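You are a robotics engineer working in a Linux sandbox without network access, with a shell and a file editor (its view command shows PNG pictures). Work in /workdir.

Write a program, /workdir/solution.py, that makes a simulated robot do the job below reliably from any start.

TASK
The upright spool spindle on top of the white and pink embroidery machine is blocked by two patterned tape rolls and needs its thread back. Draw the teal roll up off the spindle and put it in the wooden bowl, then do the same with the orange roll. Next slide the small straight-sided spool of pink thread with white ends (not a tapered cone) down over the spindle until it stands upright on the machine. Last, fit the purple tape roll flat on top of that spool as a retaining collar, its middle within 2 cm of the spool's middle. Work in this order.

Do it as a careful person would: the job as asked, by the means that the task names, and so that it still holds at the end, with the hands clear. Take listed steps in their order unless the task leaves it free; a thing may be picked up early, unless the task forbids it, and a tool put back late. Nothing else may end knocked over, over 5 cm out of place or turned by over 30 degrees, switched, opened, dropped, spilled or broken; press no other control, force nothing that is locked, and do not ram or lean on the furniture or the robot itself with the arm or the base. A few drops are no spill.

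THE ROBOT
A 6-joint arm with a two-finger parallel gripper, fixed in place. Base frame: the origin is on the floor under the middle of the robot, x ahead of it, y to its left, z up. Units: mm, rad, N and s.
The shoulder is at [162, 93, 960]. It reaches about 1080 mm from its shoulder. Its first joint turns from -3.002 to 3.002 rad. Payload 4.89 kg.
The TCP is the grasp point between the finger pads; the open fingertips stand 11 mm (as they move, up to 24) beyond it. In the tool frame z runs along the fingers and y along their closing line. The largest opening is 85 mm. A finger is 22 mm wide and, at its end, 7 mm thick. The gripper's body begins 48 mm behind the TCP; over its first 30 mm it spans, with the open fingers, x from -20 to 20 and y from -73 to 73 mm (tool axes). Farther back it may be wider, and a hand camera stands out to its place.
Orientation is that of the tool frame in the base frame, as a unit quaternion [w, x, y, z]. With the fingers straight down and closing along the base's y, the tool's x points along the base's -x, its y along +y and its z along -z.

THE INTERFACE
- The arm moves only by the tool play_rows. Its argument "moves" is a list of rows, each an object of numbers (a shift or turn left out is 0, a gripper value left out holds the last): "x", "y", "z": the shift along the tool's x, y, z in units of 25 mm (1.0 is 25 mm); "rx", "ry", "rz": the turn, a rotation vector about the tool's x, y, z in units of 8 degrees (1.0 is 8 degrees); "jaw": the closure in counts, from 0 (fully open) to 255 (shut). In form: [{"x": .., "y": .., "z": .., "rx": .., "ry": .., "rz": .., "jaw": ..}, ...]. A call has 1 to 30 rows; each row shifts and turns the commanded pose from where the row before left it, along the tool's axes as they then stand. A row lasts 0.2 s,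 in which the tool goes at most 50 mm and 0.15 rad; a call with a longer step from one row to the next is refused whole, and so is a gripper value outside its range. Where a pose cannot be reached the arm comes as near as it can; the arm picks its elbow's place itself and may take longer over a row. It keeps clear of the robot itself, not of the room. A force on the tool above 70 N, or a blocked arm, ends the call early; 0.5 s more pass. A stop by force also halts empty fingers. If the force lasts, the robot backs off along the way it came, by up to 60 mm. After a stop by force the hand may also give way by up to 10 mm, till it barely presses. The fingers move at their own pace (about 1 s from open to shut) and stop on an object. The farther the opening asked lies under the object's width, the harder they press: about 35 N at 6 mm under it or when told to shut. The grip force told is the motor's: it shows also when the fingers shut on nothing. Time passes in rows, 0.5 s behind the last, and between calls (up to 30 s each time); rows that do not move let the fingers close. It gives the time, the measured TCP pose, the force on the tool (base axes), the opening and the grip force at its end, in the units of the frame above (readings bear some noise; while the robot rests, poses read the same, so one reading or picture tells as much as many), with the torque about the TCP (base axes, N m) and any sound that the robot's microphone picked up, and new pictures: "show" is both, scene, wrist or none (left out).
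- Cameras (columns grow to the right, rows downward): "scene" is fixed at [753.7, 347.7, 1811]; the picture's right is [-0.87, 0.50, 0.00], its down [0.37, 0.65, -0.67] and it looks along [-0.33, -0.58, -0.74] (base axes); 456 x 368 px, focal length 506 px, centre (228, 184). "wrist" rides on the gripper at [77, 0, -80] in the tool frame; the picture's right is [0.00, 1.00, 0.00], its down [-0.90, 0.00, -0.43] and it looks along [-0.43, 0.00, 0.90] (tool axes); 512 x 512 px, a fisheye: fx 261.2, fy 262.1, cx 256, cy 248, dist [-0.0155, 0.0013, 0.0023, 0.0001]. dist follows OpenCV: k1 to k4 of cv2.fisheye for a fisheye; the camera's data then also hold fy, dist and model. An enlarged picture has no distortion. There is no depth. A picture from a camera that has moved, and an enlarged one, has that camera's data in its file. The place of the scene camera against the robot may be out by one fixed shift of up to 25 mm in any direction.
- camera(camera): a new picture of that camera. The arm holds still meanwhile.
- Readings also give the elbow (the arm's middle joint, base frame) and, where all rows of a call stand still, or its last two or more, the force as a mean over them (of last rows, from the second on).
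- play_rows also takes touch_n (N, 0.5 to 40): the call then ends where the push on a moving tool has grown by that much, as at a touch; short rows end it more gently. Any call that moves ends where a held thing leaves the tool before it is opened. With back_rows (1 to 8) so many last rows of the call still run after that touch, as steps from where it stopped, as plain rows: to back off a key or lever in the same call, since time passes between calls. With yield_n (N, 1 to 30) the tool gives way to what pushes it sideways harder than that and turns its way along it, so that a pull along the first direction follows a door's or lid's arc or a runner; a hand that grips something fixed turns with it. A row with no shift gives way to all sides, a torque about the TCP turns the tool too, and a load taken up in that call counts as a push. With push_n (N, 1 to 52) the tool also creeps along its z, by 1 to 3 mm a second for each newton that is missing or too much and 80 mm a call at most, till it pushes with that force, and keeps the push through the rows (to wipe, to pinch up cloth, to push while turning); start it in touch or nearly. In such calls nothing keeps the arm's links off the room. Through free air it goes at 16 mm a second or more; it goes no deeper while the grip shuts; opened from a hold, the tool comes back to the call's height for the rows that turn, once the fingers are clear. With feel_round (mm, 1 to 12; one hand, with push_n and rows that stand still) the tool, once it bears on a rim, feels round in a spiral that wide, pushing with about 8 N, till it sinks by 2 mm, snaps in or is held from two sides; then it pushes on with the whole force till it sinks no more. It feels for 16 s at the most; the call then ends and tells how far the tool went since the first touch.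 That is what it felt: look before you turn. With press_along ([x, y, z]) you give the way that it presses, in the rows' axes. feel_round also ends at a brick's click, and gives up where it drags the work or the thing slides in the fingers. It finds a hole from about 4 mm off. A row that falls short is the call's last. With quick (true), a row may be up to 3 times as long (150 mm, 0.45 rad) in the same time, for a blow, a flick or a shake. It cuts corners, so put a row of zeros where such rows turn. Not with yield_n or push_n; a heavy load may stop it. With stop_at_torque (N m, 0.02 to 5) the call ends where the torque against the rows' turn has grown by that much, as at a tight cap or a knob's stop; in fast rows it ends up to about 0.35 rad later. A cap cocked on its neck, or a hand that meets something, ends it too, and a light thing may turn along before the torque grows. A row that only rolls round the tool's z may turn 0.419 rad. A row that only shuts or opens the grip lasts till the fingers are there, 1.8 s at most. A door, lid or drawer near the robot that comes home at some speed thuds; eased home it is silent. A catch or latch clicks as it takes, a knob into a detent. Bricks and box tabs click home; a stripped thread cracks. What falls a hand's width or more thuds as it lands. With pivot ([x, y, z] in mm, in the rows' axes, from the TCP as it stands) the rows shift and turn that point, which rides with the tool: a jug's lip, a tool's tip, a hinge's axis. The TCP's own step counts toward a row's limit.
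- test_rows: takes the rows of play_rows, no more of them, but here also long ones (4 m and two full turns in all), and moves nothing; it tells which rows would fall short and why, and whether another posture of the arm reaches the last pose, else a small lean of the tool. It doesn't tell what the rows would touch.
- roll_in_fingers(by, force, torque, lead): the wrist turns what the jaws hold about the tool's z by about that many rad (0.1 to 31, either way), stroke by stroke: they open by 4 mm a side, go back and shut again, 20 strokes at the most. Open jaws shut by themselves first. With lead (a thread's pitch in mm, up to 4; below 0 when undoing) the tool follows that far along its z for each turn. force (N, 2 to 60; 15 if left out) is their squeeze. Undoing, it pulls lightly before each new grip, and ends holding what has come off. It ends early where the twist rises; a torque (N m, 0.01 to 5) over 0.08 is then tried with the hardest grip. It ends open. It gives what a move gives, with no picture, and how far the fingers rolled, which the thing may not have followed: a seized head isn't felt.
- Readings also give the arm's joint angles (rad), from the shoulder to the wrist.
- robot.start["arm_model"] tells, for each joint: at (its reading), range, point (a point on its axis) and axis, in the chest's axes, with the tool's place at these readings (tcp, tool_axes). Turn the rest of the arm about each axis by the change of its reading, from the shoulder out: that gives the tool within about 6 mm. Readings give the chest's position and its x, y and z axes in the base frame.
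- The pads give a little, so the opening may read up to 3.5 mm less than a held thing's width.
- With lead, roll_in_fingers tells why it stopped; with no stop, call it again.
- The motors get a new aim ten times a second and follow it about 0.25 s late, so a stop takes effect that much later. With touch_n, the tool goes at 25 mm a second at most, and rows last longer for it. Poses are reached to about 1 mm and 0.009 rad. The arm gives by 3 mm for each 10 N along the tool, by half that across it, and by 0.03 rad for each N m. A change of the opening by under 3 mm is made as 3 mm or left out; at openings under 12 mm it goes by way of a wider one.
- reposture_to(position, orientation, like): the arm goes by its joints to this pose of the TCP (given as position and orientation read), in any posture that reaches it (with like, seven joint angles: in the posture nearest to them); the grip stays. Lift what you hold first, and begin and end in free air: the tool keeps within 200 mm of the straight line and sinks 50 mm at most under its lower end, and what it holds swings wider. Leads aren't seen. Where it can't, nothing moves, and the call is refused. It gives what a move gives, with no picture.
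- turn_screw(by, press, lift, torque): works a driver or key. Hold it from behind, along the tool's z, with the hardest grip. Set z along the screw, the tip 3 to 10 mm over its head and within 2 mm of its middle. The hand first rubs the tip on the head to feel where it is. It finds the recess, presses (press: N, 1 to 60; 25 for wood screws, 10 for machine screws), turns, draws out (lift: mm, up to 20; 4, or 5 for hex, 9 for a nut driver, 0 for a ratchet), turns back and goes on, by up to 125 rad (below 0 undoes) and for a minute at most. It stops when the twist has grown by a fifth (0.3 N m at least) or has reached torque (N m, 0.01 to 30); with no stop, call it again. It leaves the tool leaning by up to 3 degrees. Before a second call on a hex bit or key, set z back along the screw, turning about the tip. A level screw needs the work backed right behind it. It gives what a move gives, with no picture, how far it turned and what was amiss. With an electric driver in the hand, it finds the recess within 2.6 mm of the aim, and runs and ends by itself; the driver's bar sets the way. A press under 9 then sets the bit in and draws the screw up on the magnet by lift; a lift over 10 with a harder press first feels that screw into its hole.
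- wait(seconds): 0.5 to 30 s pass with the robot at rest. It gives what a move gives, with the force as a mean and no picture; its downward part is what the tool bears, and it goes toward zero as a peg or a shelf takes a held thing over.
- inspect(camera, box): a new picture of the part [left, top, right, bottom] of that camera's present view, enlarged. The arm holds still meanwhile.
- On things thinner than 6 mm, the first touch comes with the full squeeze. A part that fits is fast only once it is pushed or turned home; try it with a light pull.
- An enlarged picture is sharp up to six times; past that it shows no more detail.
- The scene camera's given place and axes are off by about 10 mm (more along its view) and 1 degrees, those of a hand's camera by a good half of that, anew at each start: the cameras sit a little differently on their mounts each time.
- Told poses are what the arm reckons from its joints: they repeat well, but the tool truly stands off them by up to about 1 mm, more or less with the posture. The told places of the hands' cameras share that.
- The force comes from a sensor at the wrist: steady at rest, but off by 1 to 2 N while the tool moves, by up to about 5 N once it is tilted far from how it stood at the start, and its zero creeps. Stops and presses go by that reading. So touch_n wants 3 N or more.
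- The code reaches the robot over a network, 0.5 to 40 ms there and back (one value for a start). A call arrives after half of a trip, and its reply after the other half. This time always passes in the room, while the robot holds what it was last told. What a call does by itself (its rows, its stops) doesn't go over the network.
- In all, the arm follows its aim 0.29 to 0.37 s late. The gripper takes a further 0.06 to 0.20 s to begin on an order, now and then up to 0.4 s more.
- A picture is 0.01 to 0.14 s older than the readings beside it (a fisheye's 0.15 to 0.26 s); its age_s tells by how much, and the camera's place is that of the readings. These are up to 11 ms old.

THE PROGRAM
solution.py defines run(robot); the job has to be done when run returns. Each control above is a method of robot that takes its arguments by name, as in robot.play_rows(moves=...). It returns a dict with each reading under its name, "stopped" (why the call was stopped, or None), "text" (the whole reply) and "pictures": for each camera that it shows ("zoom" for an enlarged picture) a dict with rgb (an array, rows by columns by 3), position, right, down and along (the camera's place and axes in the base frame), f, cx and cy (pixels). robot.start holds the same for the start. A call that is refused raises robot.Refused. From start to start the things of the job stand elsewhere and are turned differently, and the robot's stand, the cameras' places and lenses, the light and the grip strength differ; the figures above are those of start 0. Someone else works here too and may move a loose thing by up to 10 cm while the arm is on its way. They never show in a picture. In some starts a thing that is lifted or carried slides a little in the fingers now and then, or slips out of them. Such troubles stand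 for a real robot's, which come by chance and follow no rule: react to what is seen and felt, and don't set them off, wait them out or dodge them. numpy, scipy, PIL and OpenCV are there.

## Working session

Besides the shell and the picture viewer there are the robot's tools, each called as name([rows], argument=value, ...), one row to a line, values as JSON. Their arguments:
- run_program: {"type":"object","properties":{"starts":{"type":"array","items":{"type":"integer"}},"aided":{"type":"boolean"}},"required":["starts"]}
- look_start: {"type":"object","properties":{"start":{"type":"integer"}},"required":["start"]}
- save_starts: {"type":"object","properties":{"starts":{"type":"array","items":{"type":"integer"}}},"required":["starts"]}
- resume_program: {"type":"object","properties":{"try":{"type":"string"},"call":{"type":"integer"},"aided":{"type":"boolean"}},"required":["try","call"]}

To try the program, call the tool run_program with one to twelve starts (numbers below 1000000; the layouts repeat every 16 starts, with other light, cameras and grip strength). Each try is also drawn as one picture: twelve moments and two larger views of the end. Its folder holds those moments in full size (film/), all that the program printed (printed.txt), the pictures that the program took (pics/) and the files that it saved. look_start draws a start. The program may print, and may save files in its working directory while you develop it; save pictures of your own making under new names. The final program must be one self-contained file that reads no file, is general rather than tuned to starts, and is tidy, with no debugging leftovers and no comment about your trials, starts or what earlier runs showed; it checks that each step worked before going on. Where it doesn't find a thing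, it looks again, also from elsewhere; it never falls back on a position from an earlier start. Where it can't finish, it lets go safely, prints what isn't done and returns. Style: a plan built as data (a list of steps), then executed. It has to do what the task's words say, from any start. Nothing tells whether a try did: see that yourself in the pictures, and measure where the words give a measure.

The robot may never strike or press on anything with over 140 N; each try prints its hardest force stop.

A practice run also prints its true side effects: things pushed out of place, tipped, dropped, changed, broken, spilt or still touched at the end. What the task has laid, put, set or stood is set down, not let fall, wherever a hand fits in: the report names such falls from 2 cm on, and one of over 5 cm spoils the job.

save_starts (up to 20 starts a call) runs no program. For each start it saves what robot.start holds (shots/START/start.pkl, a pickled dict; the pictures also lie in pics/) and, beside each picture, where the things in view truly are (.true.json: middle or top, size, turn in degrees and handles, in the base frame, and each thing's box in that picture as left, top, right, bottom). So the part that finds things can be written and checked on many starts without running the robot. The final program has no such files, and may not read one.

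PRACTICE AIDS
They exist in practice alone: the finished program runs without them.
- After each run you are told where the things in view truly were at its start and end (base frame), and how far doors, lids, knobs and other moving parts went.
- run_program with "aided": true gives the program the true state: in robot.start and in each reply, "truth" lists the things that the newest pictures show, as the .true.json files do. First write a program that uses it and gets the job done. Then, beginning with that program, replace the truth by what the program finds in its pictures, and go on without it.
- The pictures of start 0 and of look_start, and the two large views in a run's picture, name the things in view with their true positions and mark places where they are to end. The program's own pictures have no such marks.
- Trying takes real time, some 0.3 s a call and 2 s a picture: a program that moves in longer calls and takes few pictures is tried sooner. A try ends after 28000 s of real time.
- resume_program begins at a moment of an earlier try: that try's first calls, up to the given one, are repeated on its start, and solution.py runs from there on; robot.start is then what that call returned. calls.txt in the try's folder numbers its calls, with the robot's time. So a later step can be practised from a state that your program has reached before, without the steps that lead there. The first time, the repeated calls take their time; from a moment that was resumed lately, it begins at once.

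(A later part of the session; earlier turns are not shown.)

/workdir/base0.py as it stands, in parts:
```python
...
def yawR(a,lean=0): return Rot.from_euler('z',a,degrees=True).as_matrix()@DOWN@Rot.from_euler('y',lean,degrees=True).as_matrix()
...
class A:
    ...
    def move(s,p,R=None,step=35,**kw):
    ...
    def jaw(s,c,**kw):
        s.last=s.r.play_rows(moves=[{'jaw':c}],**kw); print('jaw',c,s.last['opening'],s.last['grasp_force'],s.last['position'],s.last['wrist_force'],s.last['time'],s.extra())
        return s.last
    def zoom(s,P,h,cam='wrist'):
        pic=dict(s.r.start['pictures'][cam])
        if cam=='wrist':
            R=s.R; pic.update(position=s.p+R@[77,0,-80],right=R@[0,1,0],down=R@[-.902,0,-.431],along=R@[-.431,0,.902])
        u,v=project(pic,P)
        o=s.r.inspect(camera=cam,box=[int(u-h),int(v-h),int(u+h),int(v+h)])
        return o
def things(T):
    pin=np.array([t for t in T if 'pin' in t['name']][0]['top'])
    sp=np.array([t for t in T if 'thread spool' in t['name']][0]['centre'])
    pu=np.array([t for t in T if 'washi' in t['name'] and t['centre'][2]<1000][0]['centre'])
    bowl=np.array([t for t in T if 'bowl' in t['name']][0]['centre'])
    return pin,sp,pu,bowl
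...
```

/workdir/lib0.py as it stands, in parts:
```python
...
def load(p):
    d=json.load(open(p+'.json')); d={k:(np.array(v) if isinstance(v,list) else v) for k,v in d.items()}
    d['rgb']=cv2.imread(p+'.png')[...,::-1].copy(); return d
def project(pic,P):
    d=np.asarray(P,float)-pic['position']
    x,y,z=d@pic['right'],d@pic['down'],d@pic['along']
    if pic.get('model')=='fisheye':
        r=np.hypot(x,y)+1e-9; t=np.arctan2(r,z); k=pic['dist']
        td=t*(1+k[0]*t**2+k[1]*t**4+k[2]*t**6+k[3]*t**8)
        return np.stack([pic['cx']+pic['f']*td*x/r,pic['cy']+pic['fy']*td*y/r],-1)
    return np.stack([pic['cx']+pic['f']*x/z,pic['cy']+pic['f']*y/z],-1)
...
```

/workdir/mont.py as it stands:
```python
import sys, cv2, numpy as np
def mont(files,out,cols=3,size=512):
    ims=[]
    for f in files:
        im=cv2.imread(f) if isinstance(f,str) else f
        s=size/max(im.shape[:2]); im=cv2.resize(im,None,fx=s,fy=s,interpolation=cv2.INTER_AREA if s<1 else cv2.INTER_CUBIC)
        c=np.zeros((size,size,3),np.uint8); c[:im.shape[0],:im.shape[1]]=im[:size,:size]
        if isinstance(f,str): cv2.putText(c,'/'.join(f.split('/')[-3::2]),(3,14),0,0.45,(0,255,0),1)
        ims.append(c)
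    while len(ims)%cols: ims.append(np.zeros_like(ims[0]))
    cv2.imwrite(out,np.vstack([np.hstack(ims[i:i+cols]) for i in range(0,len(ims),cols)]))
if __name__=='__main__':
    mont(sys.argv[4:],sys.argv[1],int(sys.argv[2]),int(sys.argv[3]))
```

```bash
cd /workdir; d=$(ls -d runs/* | tail -1); cat $d/printed.txt; python3 mont.py /tmp/m.png 5 330 $d/pics/*zoom.png
```

```text
move [ 730.  -10. 1255.] -> [729.7, -10.3, 1254.4] None [ 0.    0.   -0.11] [0.5, 0.4, -0.2] 85.3 3.5 []
jaw 40 72.5 0.1 [729.6, -10.4, 1254.3] [0.4, 0.2, 0.6] 4.8 ['mean force: [0.16, 0.52, 0.31]']
jaw 60 65.1 0.1 [729.6, -10.4, 1254.3] [0.3, 0.3, 0.5] 5.9 ['mean force: [0.19, 0.53, 0.29]']
jaw 80 58.4 0.1 [729.6, -10.4, 1254.3] [0.5, 0.6, 0.2] 6.9 ['mean force: [0.17, 0.54, 0.31]']
jaw 100 52.5 0.1 [729.6, -10.4, 1254.3] [0.3, 0.7, 0.1] 8.0 ['mean force: [0.17, 0.53, 0.32]']
jaw 255 0.0 20.6 [729.6, -10.4, 1254.3] [0.2, 0.7, 0.2] 9.7 ['mean force: [0.22, 0.51, 0.31]']
move [ 730.   52. 1255.] -> [730.0, 51.8, 1255.0] None [ 0.    0.   -0.11] [-0.2, 0.1, 0.4] 0.0 11.7 []
move [ 730.   52. 1190.] -> [729.8, 51.1, 1190.2] None [0.   0.   0.34] [-0.1, -0.1, -0.1] 0.0 12.9 []
move [ 730.   52. 1170.] -> [729.6, 52.1, 1179.1] stopped in row 9: the force on the tool changed by as much as was asked; the commanded pose now lies on the row's line, as far along as the tool got [0.   0.   0.34] [0.4, 0.1, 1.1] 0.0 15.3 ["stopped in row 9: the force on the tool changed by as much as was asked; the commanded pose now lies on the row's line, as far along as the tool got"]
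move [ 730.   52. 1255.] -> [730.0, 52.1, 1254.0] None [ 0.   -0.11 -0.23] [-0.1, 0.6, -0.3] 0.0 16.6 []
jaw 60 65.5 0.1 [729.9, 52.0, 1255.0] [0.2, 0.6, -0.2] 18.6 ['mean force: [0.27, 0.5, -0.16]']
move [ 730.   72. 1255.] -> [730.3, 71.4, 1255.1] None [ 0.    0.   -0.23] [0.6, -0.5, -0.2] 65.5 19.6 []
move [ 730.   72. 1190.] -> [730.4, 72.4, 1190.3] None [0.   0.   0.34] [0.8, 0.3, -0.1] 65.5 20.7 []
move [ 730.   72. 1160.] -> [730.5, 72.7, 1172.5] stopped in row 12: the force on the tool changed by as much as was asked; the commanded pose now lies on the row's line, as far along as the tool got [0.   0.   0.34] [0.6, 0.6, 0.8] 65.5 23.7 ["stopped in row 12: the force on the tool changed by as much as was asked; the commanded pose now lies on the row's line, as far along as the tool got"]
move [ 730.   72. 1255.] -> [729.8, 72.2, 1254.7] None [ 0.    0.   -0.23] [0.1, -0.2, 0.3] 65.5 25.9 []
move [ 730.  -10. 1255.] -> [730.3, -9.8, 1255.3] None [-0.11 -0.11 -0.23] [0.6, -0.1, 0.2] 65.5 27.1 []
jaw 50 68.9 0.1 [730.3, -9.7, 1255.3] [0.6, 0.6, 0.2] 28.7 ['mean force: [0.59, 0.47, 0.3]']
move [ 730.   -10.  1194.5] -> [730.2, -10.1, 1194.3] None [0.11 0.34 0.23] [0.8, 0.6, 0.5] 68.9 30.4 []
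jaw 255 50.0 31.3 [730.1, -10.1, 1194.4] [0.7, 0.4, 0.9] 32.4 ['mean force: [0.54, 0.66, 0.6]']
move [ 730.  -10. 1265.] -> [729.6, -10.3, 1264.5] None [ 0.   -0.11 -0.11] [0.7, 0.0, 0.0] 50.0 34.1 []
   truth [('washi tape', [730.0, -10.0, 1248.0], 90.0, 1), ('bead bowl', [726.0, -325.0, 906.0], 169.0, 0), ('washi tape', [730.0, -11.0, 1162.0], 90.0, 0), ('read spool', [463.0, -270.0, 903.0], 52.0, 0), ('washi tape', [510.0, -396.0, 887.0], -149.0, 0), ('read spool', [943.0, -32.0, 1453.0], -93.0, 0), ('read spool', [950.0, 29.0, 1453.0], -91.0, 0), ('read spool', [944.0, -102.0, 1453.0], -85.0, 0), ('read spool', [949.0, 96.0, 1453.0], -92.0, 0), ('read spool', [950.0, -169.0, 1453.0], -90.0, 0), ('read spool', [946.0, 167.0, 1453.0], -85.0, 0), ('read spool', [948.0, -236.0, 1453.0], -89.0, 0)]
move [ 726. -325. 1265.] -> [725.2, -278.0, 1264.8] None [ 0.11 -0.23 -0.11] [0.4, 0.6, 0.1] 50.0 36.5 ['out of reach, approached as far as the arm can: row 8 (row 8: joint 3 at its end (1 is at the shoulder); short by 12.0 mm and 0.0 rad)']
move [ 726. -325. 1000.] -> [727.0, -325.2, 1000.4] None [ 0.11 -0.23 -0.11] [0.5, 0.3, -0.5] 50.0 38.8 []
   truth [('washi tape', [727.0, -325.0, 984.0], 90.0, 1), ('bead bowl', [726.0, -325.0, 906.0], 169.0, 0), ('washi tape', [730.0, -11.0, 1162.0], 90.0, 0), ('read spool', [463.0, -270.0, 903.0], 52.0, 0), ('washi tape', [510.0, -396.0, 887.0], -149.0, 0)]
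move [ 726. -325.  945.] -> [725.8, -324.9, 944.8] None [-0.11  0.    0.46] [0.7, 0.2, 0.0] 50.0 39.9 []
move [ 726. -325.  900.] -> [725.0, -324.3, 909.4] stopped in row 14: the force on the tool changed by as much as was asked; the commanded pose now lies on the row's line, as far along as the tool got [-0.11  0.11 -0.23] [1.2, -0.1, 1.3] 50.0 43.2 ["stopped in row 14: the force on the tool changed by as much as was asked; the commanded pose now lies on the row's line, as far along as the tool got"]
   truth [('washi tape', [725.0, -324.0, 893.0], 90.0, 0), ('bead bowl', [726.0, -325.0, 906.0], 169.0, 0), ('washi tape', [730.0, -11.0, 1162.0], 90.0, 0), ('read spool', [463.0, -270.0, 903.0], 52.0, 0), ('washi tape', [510.0, -396.0, 887.0], -149.0, 0)]
jaw 81 57.1 0.1 [724.9, -324.3, 909.3] [0.7, 0.3, 0.0] 44.3 ['mean force: [0.86, 0.25, 0.49]']
move [ 726. -325. 1000.] -> [725.8, -325.0, 1000.9] None [-0.11  0.   -0.23] [0.3, 0.6, 0.0] 58.0 46.4 []
   truth [('washi tape', [725.0, -324.0, 892.0], 90.0, 0), ('bead bowl', [726.0, -325.0, 906.0], 169.0, 0), ('washi tape', [730.0, -11.0, 1162.0], 90.0, 0), ('read spool', [463.0, -270.0, 903.0], 52.0, 0), ('washi tape', [510.0, -396.0, 887.0], -149.0, 0)]
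move [ 726. -325. 1265.] -> [725.3, -323.6, 1243.0] None [ 0.23 -0.23  0.46] [0.5, 0.3, -0.9] 58.0 48.8 ['out of reach, approached as far as the arm can: row 8 (row 8: joint 3 at its end (1 is at the shoulder); short by 22.0 mm and 0.0 rad)']
move [ 730.  -10. 1255.] -> [728.3, -10.1, 1254.2] None [ 0.23  0.   -0.11] [0.3, 0.5, -0.6] 58.0 51.2 []
jaw 50 68.9 0.0 [728.2, -10.1, 1254.3] [0.4, 0.4, 0.0] 52.5 ['mean force: [0.12, 0.1, -0.08]']
move [ 730.   -10.  1179.5] -> [730.0, -10.2, 1178.7] None [ 0.23  0.   -0.11] [0.4, 0.8, -0.1] 68.9 54.2 []
jaw 255 50.0 31.0 [729.9, -10.2, 1179.1] [0.4, 0.9, -0.1] 56.3 ['mean force: [0.44, 0.68, 0.1]']
move [ 730.  -10. 1265.] -> [729.9, -9.4, 1265.1] None [ 0.    0.   -0.11] [0.4, 0.5, -0.7] 50.0 58.2 []
   truth [('washi tape', [725.0, -324.0, 892.0], 90.0, 0), ('bead bowl', [726.0, -325.0, 906.0], 169.0, 0), ('washi tape', [730.0, -10.0, 1248.0], 90.0, 0), ('read spool', [463.0, -270.0, 903.0], 52.0, 0), ('washi tape', [510.0, -396.0, 887.0], -149.0, 0), ('read spool', [943.0, -32.0, 1453.0], -93.0, 0), ('read spool', [950.0, 29.0, 1453.0], -91.0, 0), ('read spool', [944.0, -102.0, 1453.0], -85.0, 0), ('read spool', [949.0, 96.0, 1453.0], -92.0, 0), ('read spool', [950.0, -169.0, 1453.0], -90.0, 0), ('read spool', [946.0, 167.0, 1453.0], -85.0, 0), ('read spool', [948.0, -236.0, 1453.0], -89.0, 0)]
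move [ 726. -325. 1265.] -> [725.3, -283.2, 1263.0] None [ 0.   -0.34 -0.23] [0.8, 0.5, -0.1] 50.0 60.7 ['out of reach, approached as far as the arm can: row 9 (row 9: joint 3 at its end (1 is at the shoulder); short by 11.0 mm and 0.0 rad)']
move [ 726. -325. 1000.] -> [726.9, -325.4, 1000.5] None [ 0.11 -0.23  0.23] [0.2, 0.0, -0.3] 50.0 63.1 []
   truth [('washi tape', [725.0, -324.0, 892.0], 90.0, 0), ('bead bowl', [726.0, -325.0, 906.0], 169.0, 0), ('washi tape', [727.0, -326.0, 984.0], 90.0, 0), ('read spool', [463.0, -270.0, 903.0], 52.0, 0), ('washi tape', [510.0, -396.0, 887.0], -149.0, 0)]
move [ 726. -325.  945.] -> [725.4, -325.3, 944.8] None [ 0.   -0.23  0.23] [0.5, 0.6, 0.1] 50.0 64.2 []
move [ 726. -325.  900.] -> [725.4, -325.0, 924.2] stopped in row 10: the force on the tool changed by as much as was asked; the commanded pose now lies on the row's line, as far along as the tool got [ 0.34  0.23 -0.23] [0.4, 0.2, 0.8] 50.0 66.6 ["stopped in row 10: the force on the tool changed by as much as was asked; the commanded pose now lies on the row's line, as far along as the tool got"]
   truth [('washi tape', [725.0, -324.0, 893.0], 90.0, 0), ('bead bowl', [726.0, -325.0, 906.0], 169.0, 0), ('washi tape', [726.0, -325.0, 908.0], 90.0, 0), ('read spool', [463.0, -270.0, 903.0], 52.0, 0), ('washi tape', [510.0, -396.0, 887.0], -149.0, 0)]
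jaw 81 58.0 0.1 [725.4, -325.1, 924.1] [1.0, 0.6, 0.4] 67.8 ['mean force: [0.51, 0.36, 0.39]']
move [ 726. -325. 1000.] -> [725.4, -325.1, 1000.6] None [ 0.11 -0.34  0.23] [0.4, 0.4, -0.4] 58.0 69.9 []
   truth [('washi tape', [725.0, -324.0, 892.0], 90.0, 0), ('bead bowl', [726.0, -325.0, 906.0], 169.0, 0), ('washi tape', [725.0, -325.0, 907.0], 90.0, 0), ('read spool', [463.0, -270.0, 903.0], 52.0, 0), ('washi tape', [510.0, -396.0, 887.0], -149.0, 0)]
move [ 726. -325. 1265.] -> [726.3, -324.1, 1241.9] None [ 0.23 -0.23 -0.11] [-0.2, 0.2, -0.4] 58.0 72.2 ['out of reach, approached as far as the arm can: row 8 (row 8: joint 3 at its end (1 is at the shoulder); short by 23.0 mm and 0.0 rad)']
move [ 730.   -8. 1255.] -> [729.2, -7.6, 1254.3] None [ 0.    0.11 -0.11] [0.6, 0.2, 0.4] 58.0 74.9 []
jaw 50 68.9 0.1 [729.2, -7.8, 1254.4] [0.5, 0.4, -0.4] 76.0 ['mean force: [0.52, 0.43, -0.17]']
move [ 463. -270. 1265.] -> [462.8, -269.4, 1264.4] None [-0.11  0.   -0.11] [0.6, 0.1, -0.6] 68.9 78.9 []
move [ 463. -270.  983.] -> [463.1, -269.7, 983.0] None [ 0.    0.11 -0.11] [0.5, 0.2, 0.4] 68.9 81.4 []
   truth [('washi tape', [725.0, -324.0, 892.0], 90.0, 0), ('bead bowl', [726.0, -325.0, 906.0], 169.0, 0), ('washi tape', [725.0, -325.0, 907.0], 90.0, 0), ('read spool', [463.0, -270.0, 903.0], 52.0, 0), ('washi tape', [510.0, -396.0, 887.0], -149.0, 0)]
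move [ 463. -270.  910.] -> [463.6, -271.2, 910.5] None [0.   0.11 0.34] [1.1, 0.5, -0.3] 68.9 83.1 []
jaw 255 32.8 31.3 [463.5, -271.2, 910.7] [1.1, 0.1, -0.1] 84.8 ['mean force: [0.92, 0.36, 0.0]']
move [ 463. -270.  983.] -> [462.5, -270.1, 982.7] None [ 0.11  0.   -0.11] [0.0, 0.2, -0.3] 32.8 86.5 []
   truth [('washi tape', [725.0, -324.0, 892.0], 90.0, 0), ('bead bowl', [726.0, -325.0, 906.0], 169.0, 0), ('washi tape', [725.0, -325.0, 907.0], 90.0, 0), ('read spool', [463.0, -270.0, 975.0], 52.0, 0), ('washi tape', [510.0, -396.0, 887.0], -149.0, 0)]
move [ 463. -270. 1290.] -> [462.1, -269.3, 1289.2] None [-0.23 -0.34 -0.11] [0.3, 0.6, -0.7] 32.8 89.0 []
move [ 730.   -8. 1285.] -> [730.4, -9.4, 1284.3] None [0.23 0.   0.  ] [0.2, -0.2, 0.0] 32.8 91.9 []
   truth [('washi tape', [725.0, -324.0, 892.0], 90.0, 0), ('bead bowl', [726.0, -325.0, 906.0], 169.0, 0), ('washi tape', [725.0, -325.0, 907.0], 90.0, 0), ('read spool', [730.0, -9.0, 1276.0], 52.0, 0), ('washi tape', [510.0, -396.0, 887.0], -149.0, 0), ('read spool', [943.0, -32.0, 1453.0], -93.0, 0), ('read spool', [950.0, 29.0, 1453.0], -91.0, 0), ('read spool', [944.0, -102.0, 1453.0], -85.0, 0), ('read spool', [949.0, 96.0, 1453.0], -92.0, 0), ('read spool', [950.0, -169.0, 1453.0], -90.0, 0), ('read spool', [946.0, 167.0, 1453.0], -85.0, 0), ('read spool', [948.0, -236.0, 1453.0], -89.0, 0)]
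move [ 730.   -8. 1252.] -> [729.6, -8.3, 1252.1] None [0.23 0.   0.  ] [0.2, 0.3, 0.0] 32.8 92.8 []
move [ 730.    -8.  1251.9] -> [730.5, -7.7, 1251.6] None [-0.23  0.34 -0.11] [-0.2, 0.5, -0.3] 32.8 93.7 []
move [ 730.   -8. 1180.] -> [731.0, -8.0, 1185.8] stopped in row 24: the force on the tool changed by as much as was asked; the commanded pose now lies on the row's line, as far along as the tool got [-0.11 -0.34 -0.11] [0.5, 0.4, 1.2] 32.8 99.1 ["stopped in row 24: the force on the tool changed by as much as was asked; the commanded pose now lies on the row's line, as far along as the tool got"]
   truth [('washi tape', [725.0, -324.0, 892.0], 90.0, 0), ('bead bowl', [726.0, -325.0, 906.0], 169.0, 0), ('washi tape', [725.0, -325.0, 907.0], 90.0, 0), ('read spool', [731.0, -8.0, 1178.0], 52.0, 0), ('washi tape', [510.0, -396.0, 887.0], -149.0, 0), ('read spool', [943.0, -32.0, 1453.0], -93.0, 0), ('read spool', [950.0, 29.0, 1453.0], -91.0, 0), ('read spool', [944.0, -102.0, 1453.0], -85.0, 0), ('read spool', [949.0, 96.0, 1453.0], -92.0, 0), ('read spool', [950.0, -169.0, 1453.0], -90.0, 0), ('read spool', [946.0, 167.0, 1453.0], -85.0, 0)]
jaw 50 68.5 0.1 [731.0, -8.0, 1185.8] [0.4, 0.8, 0.7] 100.6 ['mean force: [0.38, 0.67, 0.81]']
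move [ 730.   -8. 1265.] -> [730.3, -7.3, 1264.5] None [ 0.34 -0.11  0.34] [0.1, 0.8, -0.3] 68.5 102.5 []
   truth [('washi tape', [725.0, -324.0, 892.0], 90.0, 0), ('bead bowl', [726.0, -325.0, 906.0], 169.0, 0), ('washi tape', [725.0, -325.0, 907.0], 90.0, 0), ('read spool', [731.0, -8.0, 1178.0], 53.0, 0), ('washi tape', [510.0, -396.0, 887.0], -149.0, 0), ('read spool', [943.0, -32.0, 1453.0], -93.0, 0), ('read spool', [950.0, 29.0, 1453.0], -91.0, 0), ('read spool', [944.0, -102.0, 1453.0], -85.0, 0), ('read spool', [949.0, 96.0, 1453.0], -92.0, 0), ('read spool', [950.0, -169.0, 1453.0], -90.0, 0), ('read spool', [946.0, 167.0, 1453.0], -85.0, 0), ('read spool', [948.0, -236.0, 1453.0], -89.0, 0)]
move [ 510. -396. 1265.] -> [510.4, -397.0, 1264.8] None [-0.23  0.34 -0.11] [0.3, 0.8, 0.1] 68.5 105.8 []
move [ 510. -396.  983.] -> [510.5, -395.6, 982.7] None [-0.11  0.34  0.  ] [0.3, 0.7, -0.6] 68.5 108.2 []
   truth [('washi tape', [725.0, -324.0, 892.0], 90.0, 0), ('bead bowl', [726.0, -325.0, 906.0], 169.0, 0), ('washi tape', [725.0, -325.0, 907.0], 90.0, 0), ('read spool', [731.0, -8.0, 1178.0], 53.0, 0), ('washi tape', [510.0, -396.0, 887.0], -149.0, 0)]
move [ 510.  -396.   904.5] -> [510.8, -395.6, 904.5] None [ 0.   -0.46 -0.11] [0.5, 0.4, 0.0] 68.5 110.2 []
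jaw 255 50.0 31.7 [510.7, -395.6, 904.7] [0.4, 0.2, 0.1] 112.3 ['mean force: [0.28, 0.29, 0.17]']
move [ 510. -396.  967.] -> [509.7, -396.3, 967.6] None [ 0.    0.23 -0.11] [0.4, 0.2, -0.7] 50.0 114.0 []
   truth [('washi tape', [725.0, -324.0, 892.0], 90.0, 0), ('bead bowl', [726.0, -325.0, 906.0], 169.0, 0), ('washi tape', [725.0, -325.0, 907.0], 90.0, 0), ('read spool', [731.0, -8.0, 1178.0], 53.0, 0), ('washi tape', [509.0, -396.0, 950.0], -149.0, 1)]
move [ 510. -396. 1290.] -> [509.0, -396.0, 1289.4] None [-0.11  0.34  0.  ] [-0.2, 0.7, 0.2] 50.0 116.7 []
move [ 730.   -8. 1285.] -> [730.7, -8.8, 1285.8] None [ 0.23 -0.46  0.  ] [-0.4, -0.3, 0.0] 50.0 120.1 []
   truth [('washi tape', [725.0, -324.0, 892.0], 90.0, 0), ('bead bowl', [726.0, -325.0, 906.0], 169.0, 0), ('washi tape', [725.0, -325.0, 907.0], 90.0, 0), ('read spool', [731.0, -8.0, 1178.0], 53.0, 0), ('washi tape', [730.0, -9.0, 1268.0], -149.0, 0), ('read spool', [943.0, -32.0, 1453.0], -93.0, 0), ('read spool', [950.0, 29.0, 1453.0], -91.0, 0), ('read spool', [944.0, -102.0, 1453.0], -85.0, 0), ('read spool', [949.0, 96.0, 1453.0], -92.0, 0), ('read spool', [950.0, -169.0, 1453.0], -90.0, 0), ('read spool', [946.0, 167.0, 1453.0], -85.0, 0), ('read spool', [948.0, -236.0, 1453.0], -89.0, 0)]
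move [ 730.   -8. 1245.] -> [730.5, -8.9, 1245.2] None [-0.34 -0.23  0.11] [0.5, 0.9, -0.6] 50.0 121.2 []
move [ 730.    -8.  1244.9] -> [730.1, -8.1, 1245.1] None [0.   0.23 0.11] [0.3, 0.5, -0.7] 50.0 122.0 []
move [ 730.   -8. 1215.] -> [730.1, -8.0, 1226.1] stopped in row 12: the force on the tool changed by as much as was asked; the commanded pose now lies on the row's line, as far along as the tool got [ 0.46 -0.11  0.11] [0.0, 0.4, 1.1] 50.0 125.0 ["stopped in row 12: the force on the tool changed by as much as was asked; the commanded pose now lies on the row's line, as far along as the tool got"]
   truth [('washi tape', [725.0, -324.0, 892.0], 90.0, 0), ('bead bowl', [726.0, -325.0, 906.0], 169.0, 0), ('washi tape', [725.0, -325.0, 907.0], 90.0, 0), ('read spool', [731.0, -8.0, 1178.0], 53.0, 0), ('washi tape', [730.0, -8.0, 1209.0], -149.0, 1), ('read spool', [943.0, -32.0, 1453.0], -93.0, 0), ('read spool', [950.0, 29.0, 1453.0], -91.0, 0), ('read spool', [944.0, -102.0, 1453.0], -85.0, 0), ('read spool', [949.0, 96.0, 1453.0], -92.0, 0), ('read spool', [950.0, -169.0, 1453.0], -90.0, 0), ('read spool', [946.0, 167.0, 1453.0], -85.0, 0)]
jaw 50 68.9 0.0 [730.1, -8.0, 1226.1] [0.0, 0.0, 0.8] 126.3 ['mean force: [0.14, 0.19, 0.74]']
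move [ 730.   -8. 1295.] -> [730.3, -7.8, 1294.5] None [0.11 0.11 0.11] [0.6, 0.1, -0.2] 68.9 128.0 []
   truth [('washi tape', [725.0, -324.0, 892.0], 90.0, 0), ('bead bowl', [726.0, -325.0, 906.0], 169.0, 0), ('washi tape', [725.0, -325.0, 907.0], 90.0, 0), ('read spool', [731.0, -8.0, 1178.0], 53.0, 0), ('washi tape', [730.0, -8.0, 1208.0], -149.0, 0), ('read spool', [943.0, -32.0, 1453.0], -93.0, 0), ('read spool', [950.0, 29.0, 1453.0], -91.0, 0), ('read spool', [944.0, -102.0, 1453.0], -85.0, 0), ('read spool', [949.0, 96.0, 1453.0], -92.0, 0), ('read spool', [950.0, -169.0, 1453.0], -90.0, 0), ('read spool', [946.0, 167.0, 1453.0], -85.0, 0), ('read spool', [948.0, -236.0, 1453.0], -89.0, 0)]
```

View /tmp/m.png

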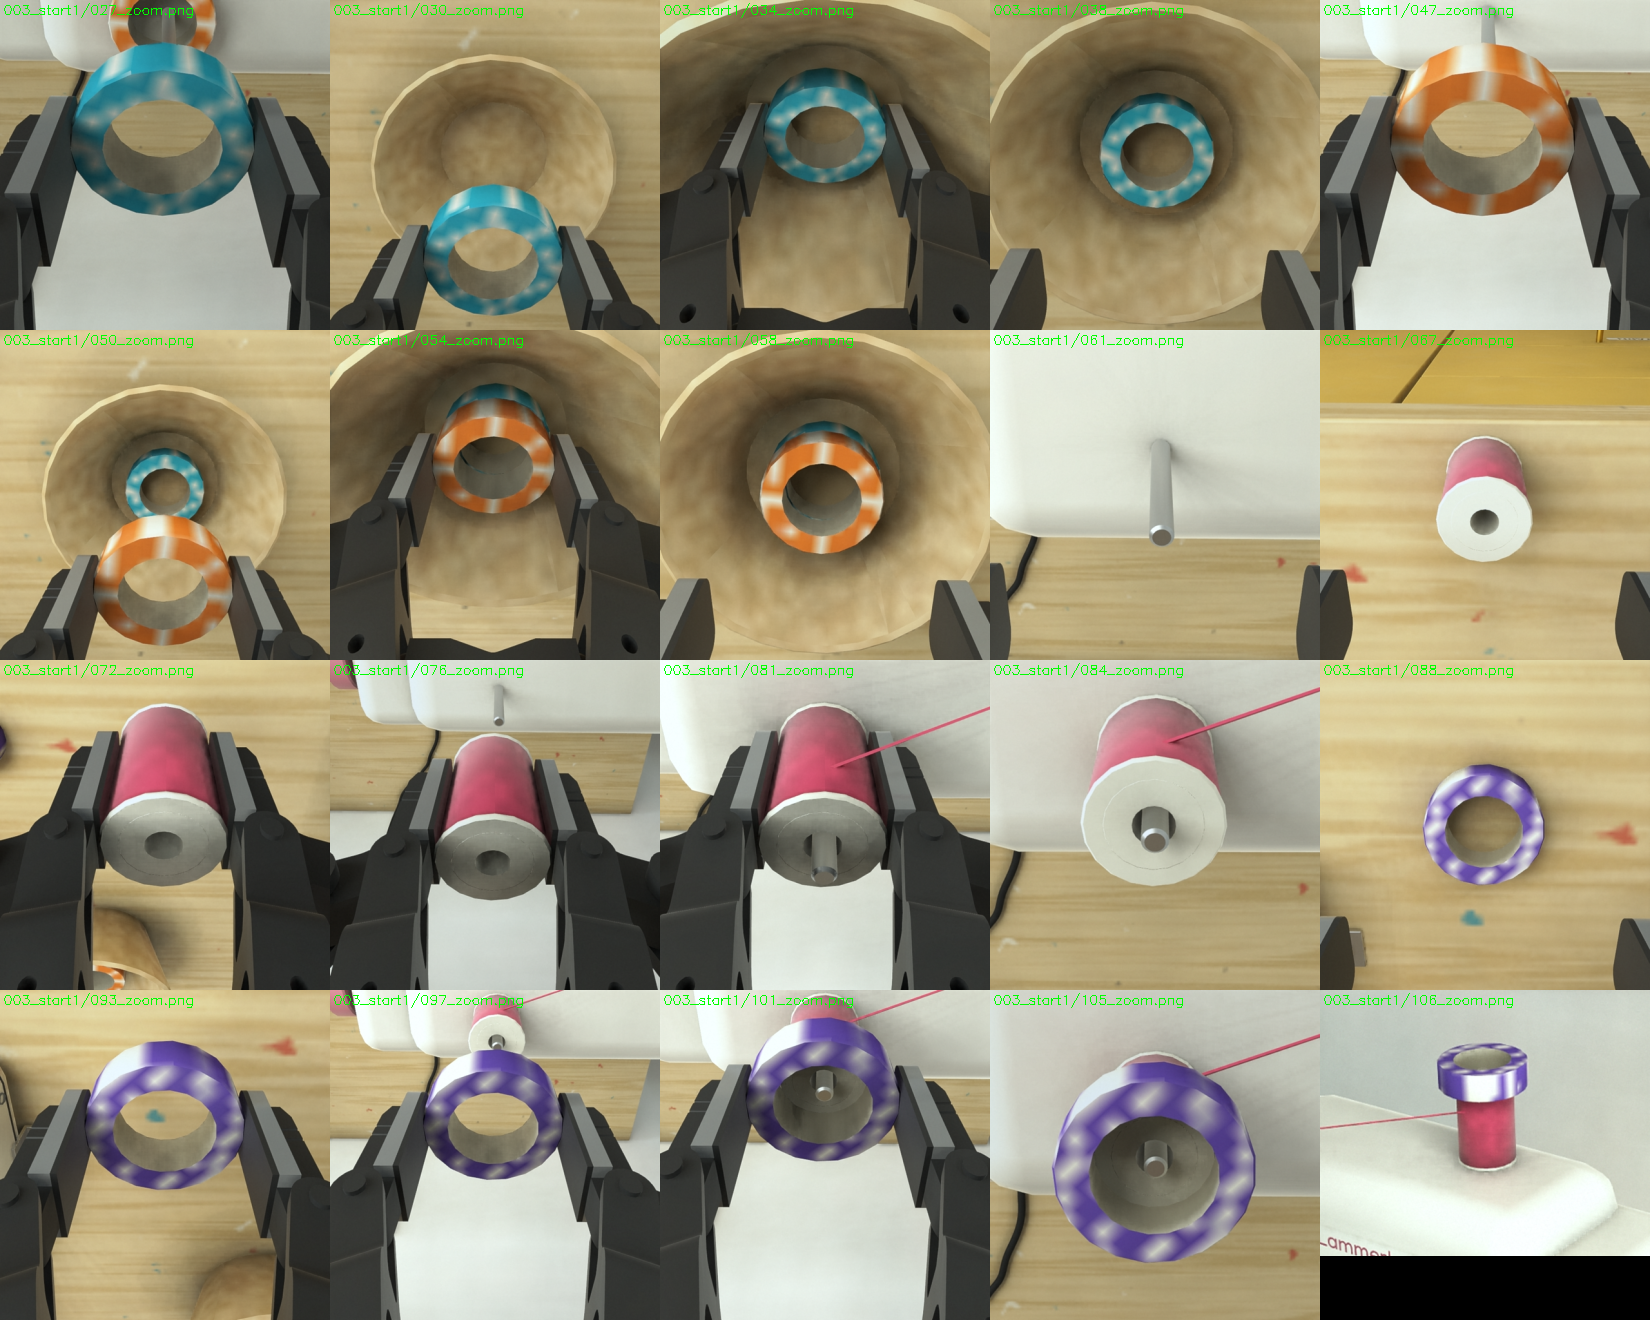

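```bash
cd /workdir; cp base0.py solution.py; sed -i "s/^        print('move'.*/        print('move',np.round(p,1),s.last['position'],s.extra())/" solution.py; cat >> solution.py <<'E'
def run(robot):
    a=A(robot)
    pin,sp,pu,bowl=things(robot.start['truth'])
    C=robot.start['pictures']['scene']['position']
    p=np.array([400,-250,1200.])
    d=p+[0,0,100]-C; d/=np.linalg.norm(d)
    z=np.array([0,0,-1.]); z-=d*(z@d); z/=np.linalg.norm(z)
    a.move(p,yawR(0)); a.jaw(80)
    R=np.stack([np.cross(d,z),d,z],1)
    a.move(p,R); a.zoom(p-110*z,90,'scene'); print(a.last['position'],a.last['orientation'])
    R=np.stack([-d,np.cross(z,-d),z],1)
    a.move(p,R); a.zoom(p-110*z,90,'scene'); print(a.last['position'],a.last['orientation'])
    a.jaw(0)
    for q,yaw,lean in [((500,-300,1300),0,0),((500,-520,1280),0,0),((420,-300,1050),0,-35),((420,-150,1300),0,-45)]:
        a.move(q,yawR(yaw,lean),show='wrist')
        a.r.inspect(camera='wrist',box=[56,48,456,448])
    a.zoom(pin+[120,-520,-80],80,'scene'); a.zoom(pin+[0,-80,-130],80,'scene'); a.zoom(pin+[-120,-520,-200],70,'scene')
E
```

```text
(no output)
```

run_program(starts=[9], aided=true)

```text
start 9: the program crashed; ended at 21 s after 16 calls; force stops 0; side effects: none; picture: runs/004_start9/film.png
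truly, at the start (base frame, mm): washi tape middle [630.0, -10.0, 1177.0], turned 90.0 degrees; bead bowl middle [666.0, -331.0, 906.0], turned 26.0 degrees; washi tape middle [630.0, -10.0, 1162.0], turned 90.0 degrees; embroidery thread spool middle [389.0, -268.0, 903.0], turned -16.0 degrees; embroidery machine spool pin top [630.0, -8.0, 1155.0], turned -90.0 degrees; washi tape middle [460.0, -357.0, 887.0], turned 50.0 degrees; embroidery machine handwheel middle [620.0, -140.0, 1090.0], turned to 0.0 degrees (shut 0.0, open 360.0); embroidery machine foot lever middle [575.0, 170.0, 1057.0], turned to 0.0 degrees (shut 0.0, open 50.0); embroidery machine sew button middle [556.0, -78.0, 990.0], slid to -0.0 (shut 0.0, open 4.0)
truly, at the end (base frame, mm): washi tape middle [630.0, -10.0, 1177.0], turned 90.0 degrees; bead bowl middle [666.0, -331.0, 906.0], turned 26.0 degrees; washi tape middle [630.0, -10.0, 1162.0], turned 90.0 degrees; embroidery thread spool middle [389.0, -268.0, 903.0], turned -16.0 degrees; embroidery machine spool pin top [630.0, -8.0, 1155.0], turned -90.0 degrees; washi tape middle [460.0, -357.0, 887.0], turned 50.0 degrees; embroidery machine handwheel middle [620.0, -140.0, 1090.0], turned to 0.0 degrees (shut 0.0, open 360.0); embroidery machine sew button middle [556.0, -78.0, 990.0], slid to -0.0 (shut 0.0, open 4.0); embroidery machine power switch middle [365.0, -93.0, 903.0], turned to -25.0 degrees (shut -25.0, open 25.0); embroidery machine foot lever middle [575.0, 170.0, 1057.0], turned to 0.0 degrees (shut 0.0, open 50.0)
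truly, parts that move: embroidery machine handwheel turns from 0 (shut) to 360 (open) degrees: 0 at the start, 0 to 0 on the way, 0 at the end; embroidery machine foot lever turns from 0 (shut) to 50 (open) degrees: 0 at the start, 0 to 0 on the way, 0 at the end; embroidery machine sew button slides from 0 (shut) to 4 (open) mm: -0 at the start, -0 to -0 on the way, -0 at the end; embroidery machine power switch turns from -25 (shut) to 25 (open) degrees: -25 at the start, -25 to -25 on the way, -25 at the end; yarn winder spindle turns from 0 (shut) to 360 (open) degrees: 0 at the start, 0 to 0 on the way, 0 at the end; yarn winder swift turns from 0 (shut) to 360 (open) degrees: -0 at the start, -0 to -0 on the way, -0 at the end; yarn winder crank turns from 0 (shut) to 360 (open) degrees: 0 at the start, 0 to 0 on the way, 0 at the end; embroidery machine hoop carriage slides from -2 (shut) to 170 (open) mm: 0 at the start, 0 to 0 on the way, 0 at the end
move [ 400. -250. 1200.] [399.6, -250.2, 1200.5] []
jaw 80 58.4 0.1 [399.7, -250.1, 1200.3] [-0.4, 0.4, -0.1] 4.0 ['mean force: [-0.21, 0.53, -0.16]']
move [ 400. -250. 1200.] [399.4, -250.1, 1199.7] []
[399.4, -250.1, 1199.7] [-0.136, 0.524, 0.814, -0.213]
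move [ 400. -250. 1200.] [399.5, -250.3, 1199.8] []
[399.5, -250.3, 1199.8] [-0.248, -0.207, 0.945, -0.053]
jaw 0 85.2 0.1 [399.5, -250.2, 1199.8] [-0.3, -0.4, 0.0] 11.5 ['mean force: [-0.3, -0.36, 0.17]']
move [ 500. -300. 1300.] [499.8, -300.4, 1301.1] []
move [ 500. -520. 1280.] [500.0, -520.0, 1278.8] []
move [ 420. -300. 1050.] [418.8, -299.3, 1051.1] []
move [ 420. -150. 1300.] [420.4, -149.2, 1299.8] []
Traceback (most recent call last):
  File "solution.py", line 70, in run
    a.zoom(pin+[120,-520,-80],80,'scene'); a.zoom(pin+[0,-80,-130],80,'scene'); a.zoom(pin+[-120,-520,-200],70,'scene')
    ~~~~~~^^^^^^^^^^^^^^^^^^^^^^^^^^^^^^^
  File "solution.py", line 45, in zoom
    o=s.r.inspect(camera=cam,box=[int(u-h),int(v-h),int(u+h),int(v+h)])
Refused: 463 is not a number from 0 to 456
```

```bash
cd /workdir; d=$(ls -d runs/* | tail -1); python3 mont.py /tmp/m.png 3 512 $d/pics/*zoom.png
```

```text
(no output)
```

View /tmp/m.png

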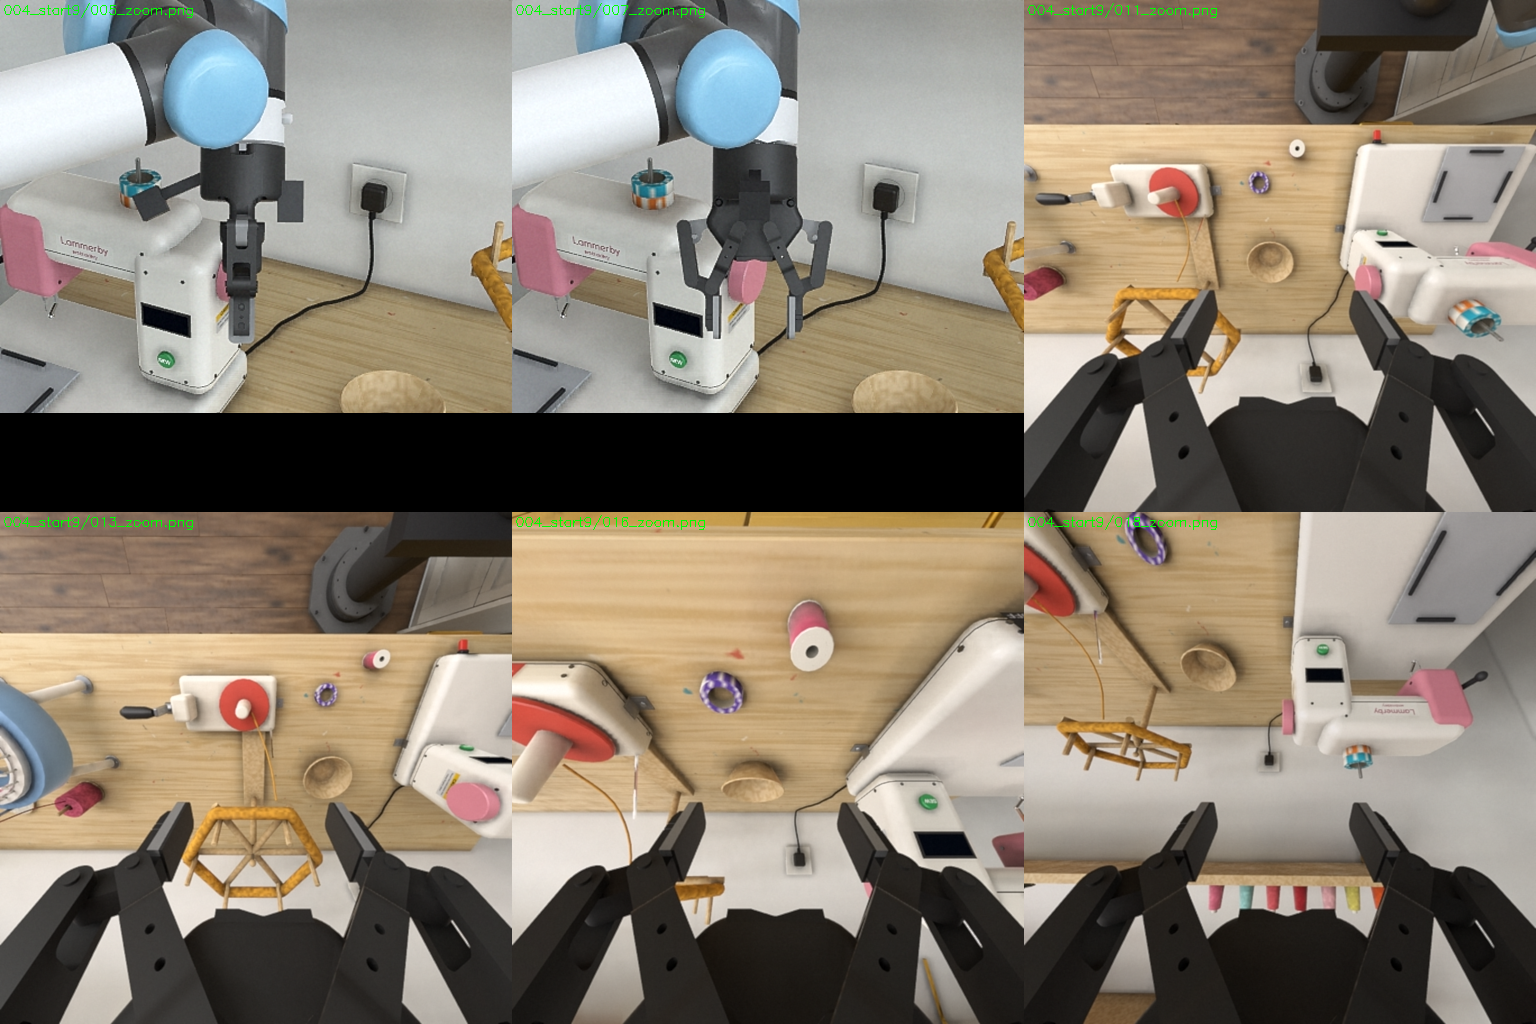

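```bash
cd /workdir; cat > t.py <<'E'
from lib0 import *
from mont import mont
from scipy.spatial.transform import Rotation as Rot
def quatR(q): return Rot.from_quat([q[1],q[2],q[3],q[0]]).as_matrix()
D='runs/004_start9/pics/'
ims=[]
for n,p,q,ax in [(5,[399.4,-250.1,1199.7],[-0.136,0.524,0.814,-0.213],0),(7,[399.5,-250.3,1199.8],[-0.248,-0.207,0.945,-0.053],1)]:
    pic=load(D+f'{n:03d}_zoom'); R=quatR(q)
    g=np.arange(-130,130,1/3); h=np.arange(-210,50,1/3); X,Z=np.meshgrid(g,h)
    P=np.array(p)+X[...,None]*R[:,ax]+Z[...,None]*R[:,2]
    uv=project(pic,P).astype(np.float32); o=cv2.remap(pic['rgb'],uv[...,0],uv[...,1],cv2.INTER_CUBIC)[...,::-1].copy()
    o=(255*(o/255)**0.6).astype(np.uint8)
    for k in range(-120,130,20): cv2.line(o,((k+130)*3,0),((k+130)*3,780),(0,0,255),1); cv2.putText(o,str(k),((k+130)*3,770),0,.4,(255,0,0))
    for k in range(-200,50,20): cv2.line(o,(0,(k+210)*3),(780,(k+210)*3),(0,0,255),1); cv2.putText(o,str(k),(0,(k+210)*3),0,.4,(255,0,0))
    ims.append(o)
mont(ims,'/tmp/m.png',2,780)
E
python3 t.py
cat > t2.py <<'E'
from lib0 import *
from mont import mont
import itertools
def box(lo,hi):
    c=[np.array(p) for p in itertools.product(*zip(lo,hi))]
    return [np.linspace(a,b,20) for a in c for b in c if (a!=b).sum()==1]
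def cyl(x,y,r,z0,z1):
    t=np.linspace(0,6.29,60); return [np.stack([x+r*np.cos(t),y+r*np.sin(t),z+0*t],1) for z in (z0,z1)]
# relative to the spindle's foot
M=box((-255,-115,-275),(50,215,-225))+box((-75,-115,-225),(50,-25,-10))+box((-50,-55,-110),(40,175,0))+box((-45,-140,-100),(25,-115,-30))
M+=cyl(120,-520,140,-70,-10)+box((-205,-660,-275),(-95,-480,-220))+cyl(-150,-540,15,-200,-125)+box((-95,-545,-275),(140,-495,-262))
M+=box((185,-700,240),(370,250,265))+box((369,-700,-275),(370,250,0))+box((-285,-700,-275),(-284,250,-275))
M+=[np.linspace((-80,-495,-220),(-30,-495,-130),5)]
ims=[]
for f,pin in [('runs/004_start9/pics/011_zoom',(630,-8)),('runs/004_start9/pics/013_zoom',(630,-8)),('runs/004_start9/pics/018_zoom',(630,-8)),('shots/9/pics/000_scene',(630,-8)),('shots/4/pics/000_scene',(730,92)),('shots/3/pics/000_scene',(630,92))]:
    pic=load(f); s=780/pic['rgb'].shape[1]; o=cv2.resize(pic['rgb'][...,::-1],None,fx=s,fy=s,interpolation=cv2.INTER_CUBIC)
    for L in M:
        P=L+[pin[0],pin[1],1155]; P=P[(P-pic['position'])@pic['along']>20]
        if len(P): cv2.polylines(o,[(project(pic,P)*s).astype(np.int32)],False,(255,0,0),1,cv2.LINE_AA)
    ims.append(o)
mont(ims,'/tmp/m2.png',2,780)
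E
python3 t2.py
```

```text
(no output)
```

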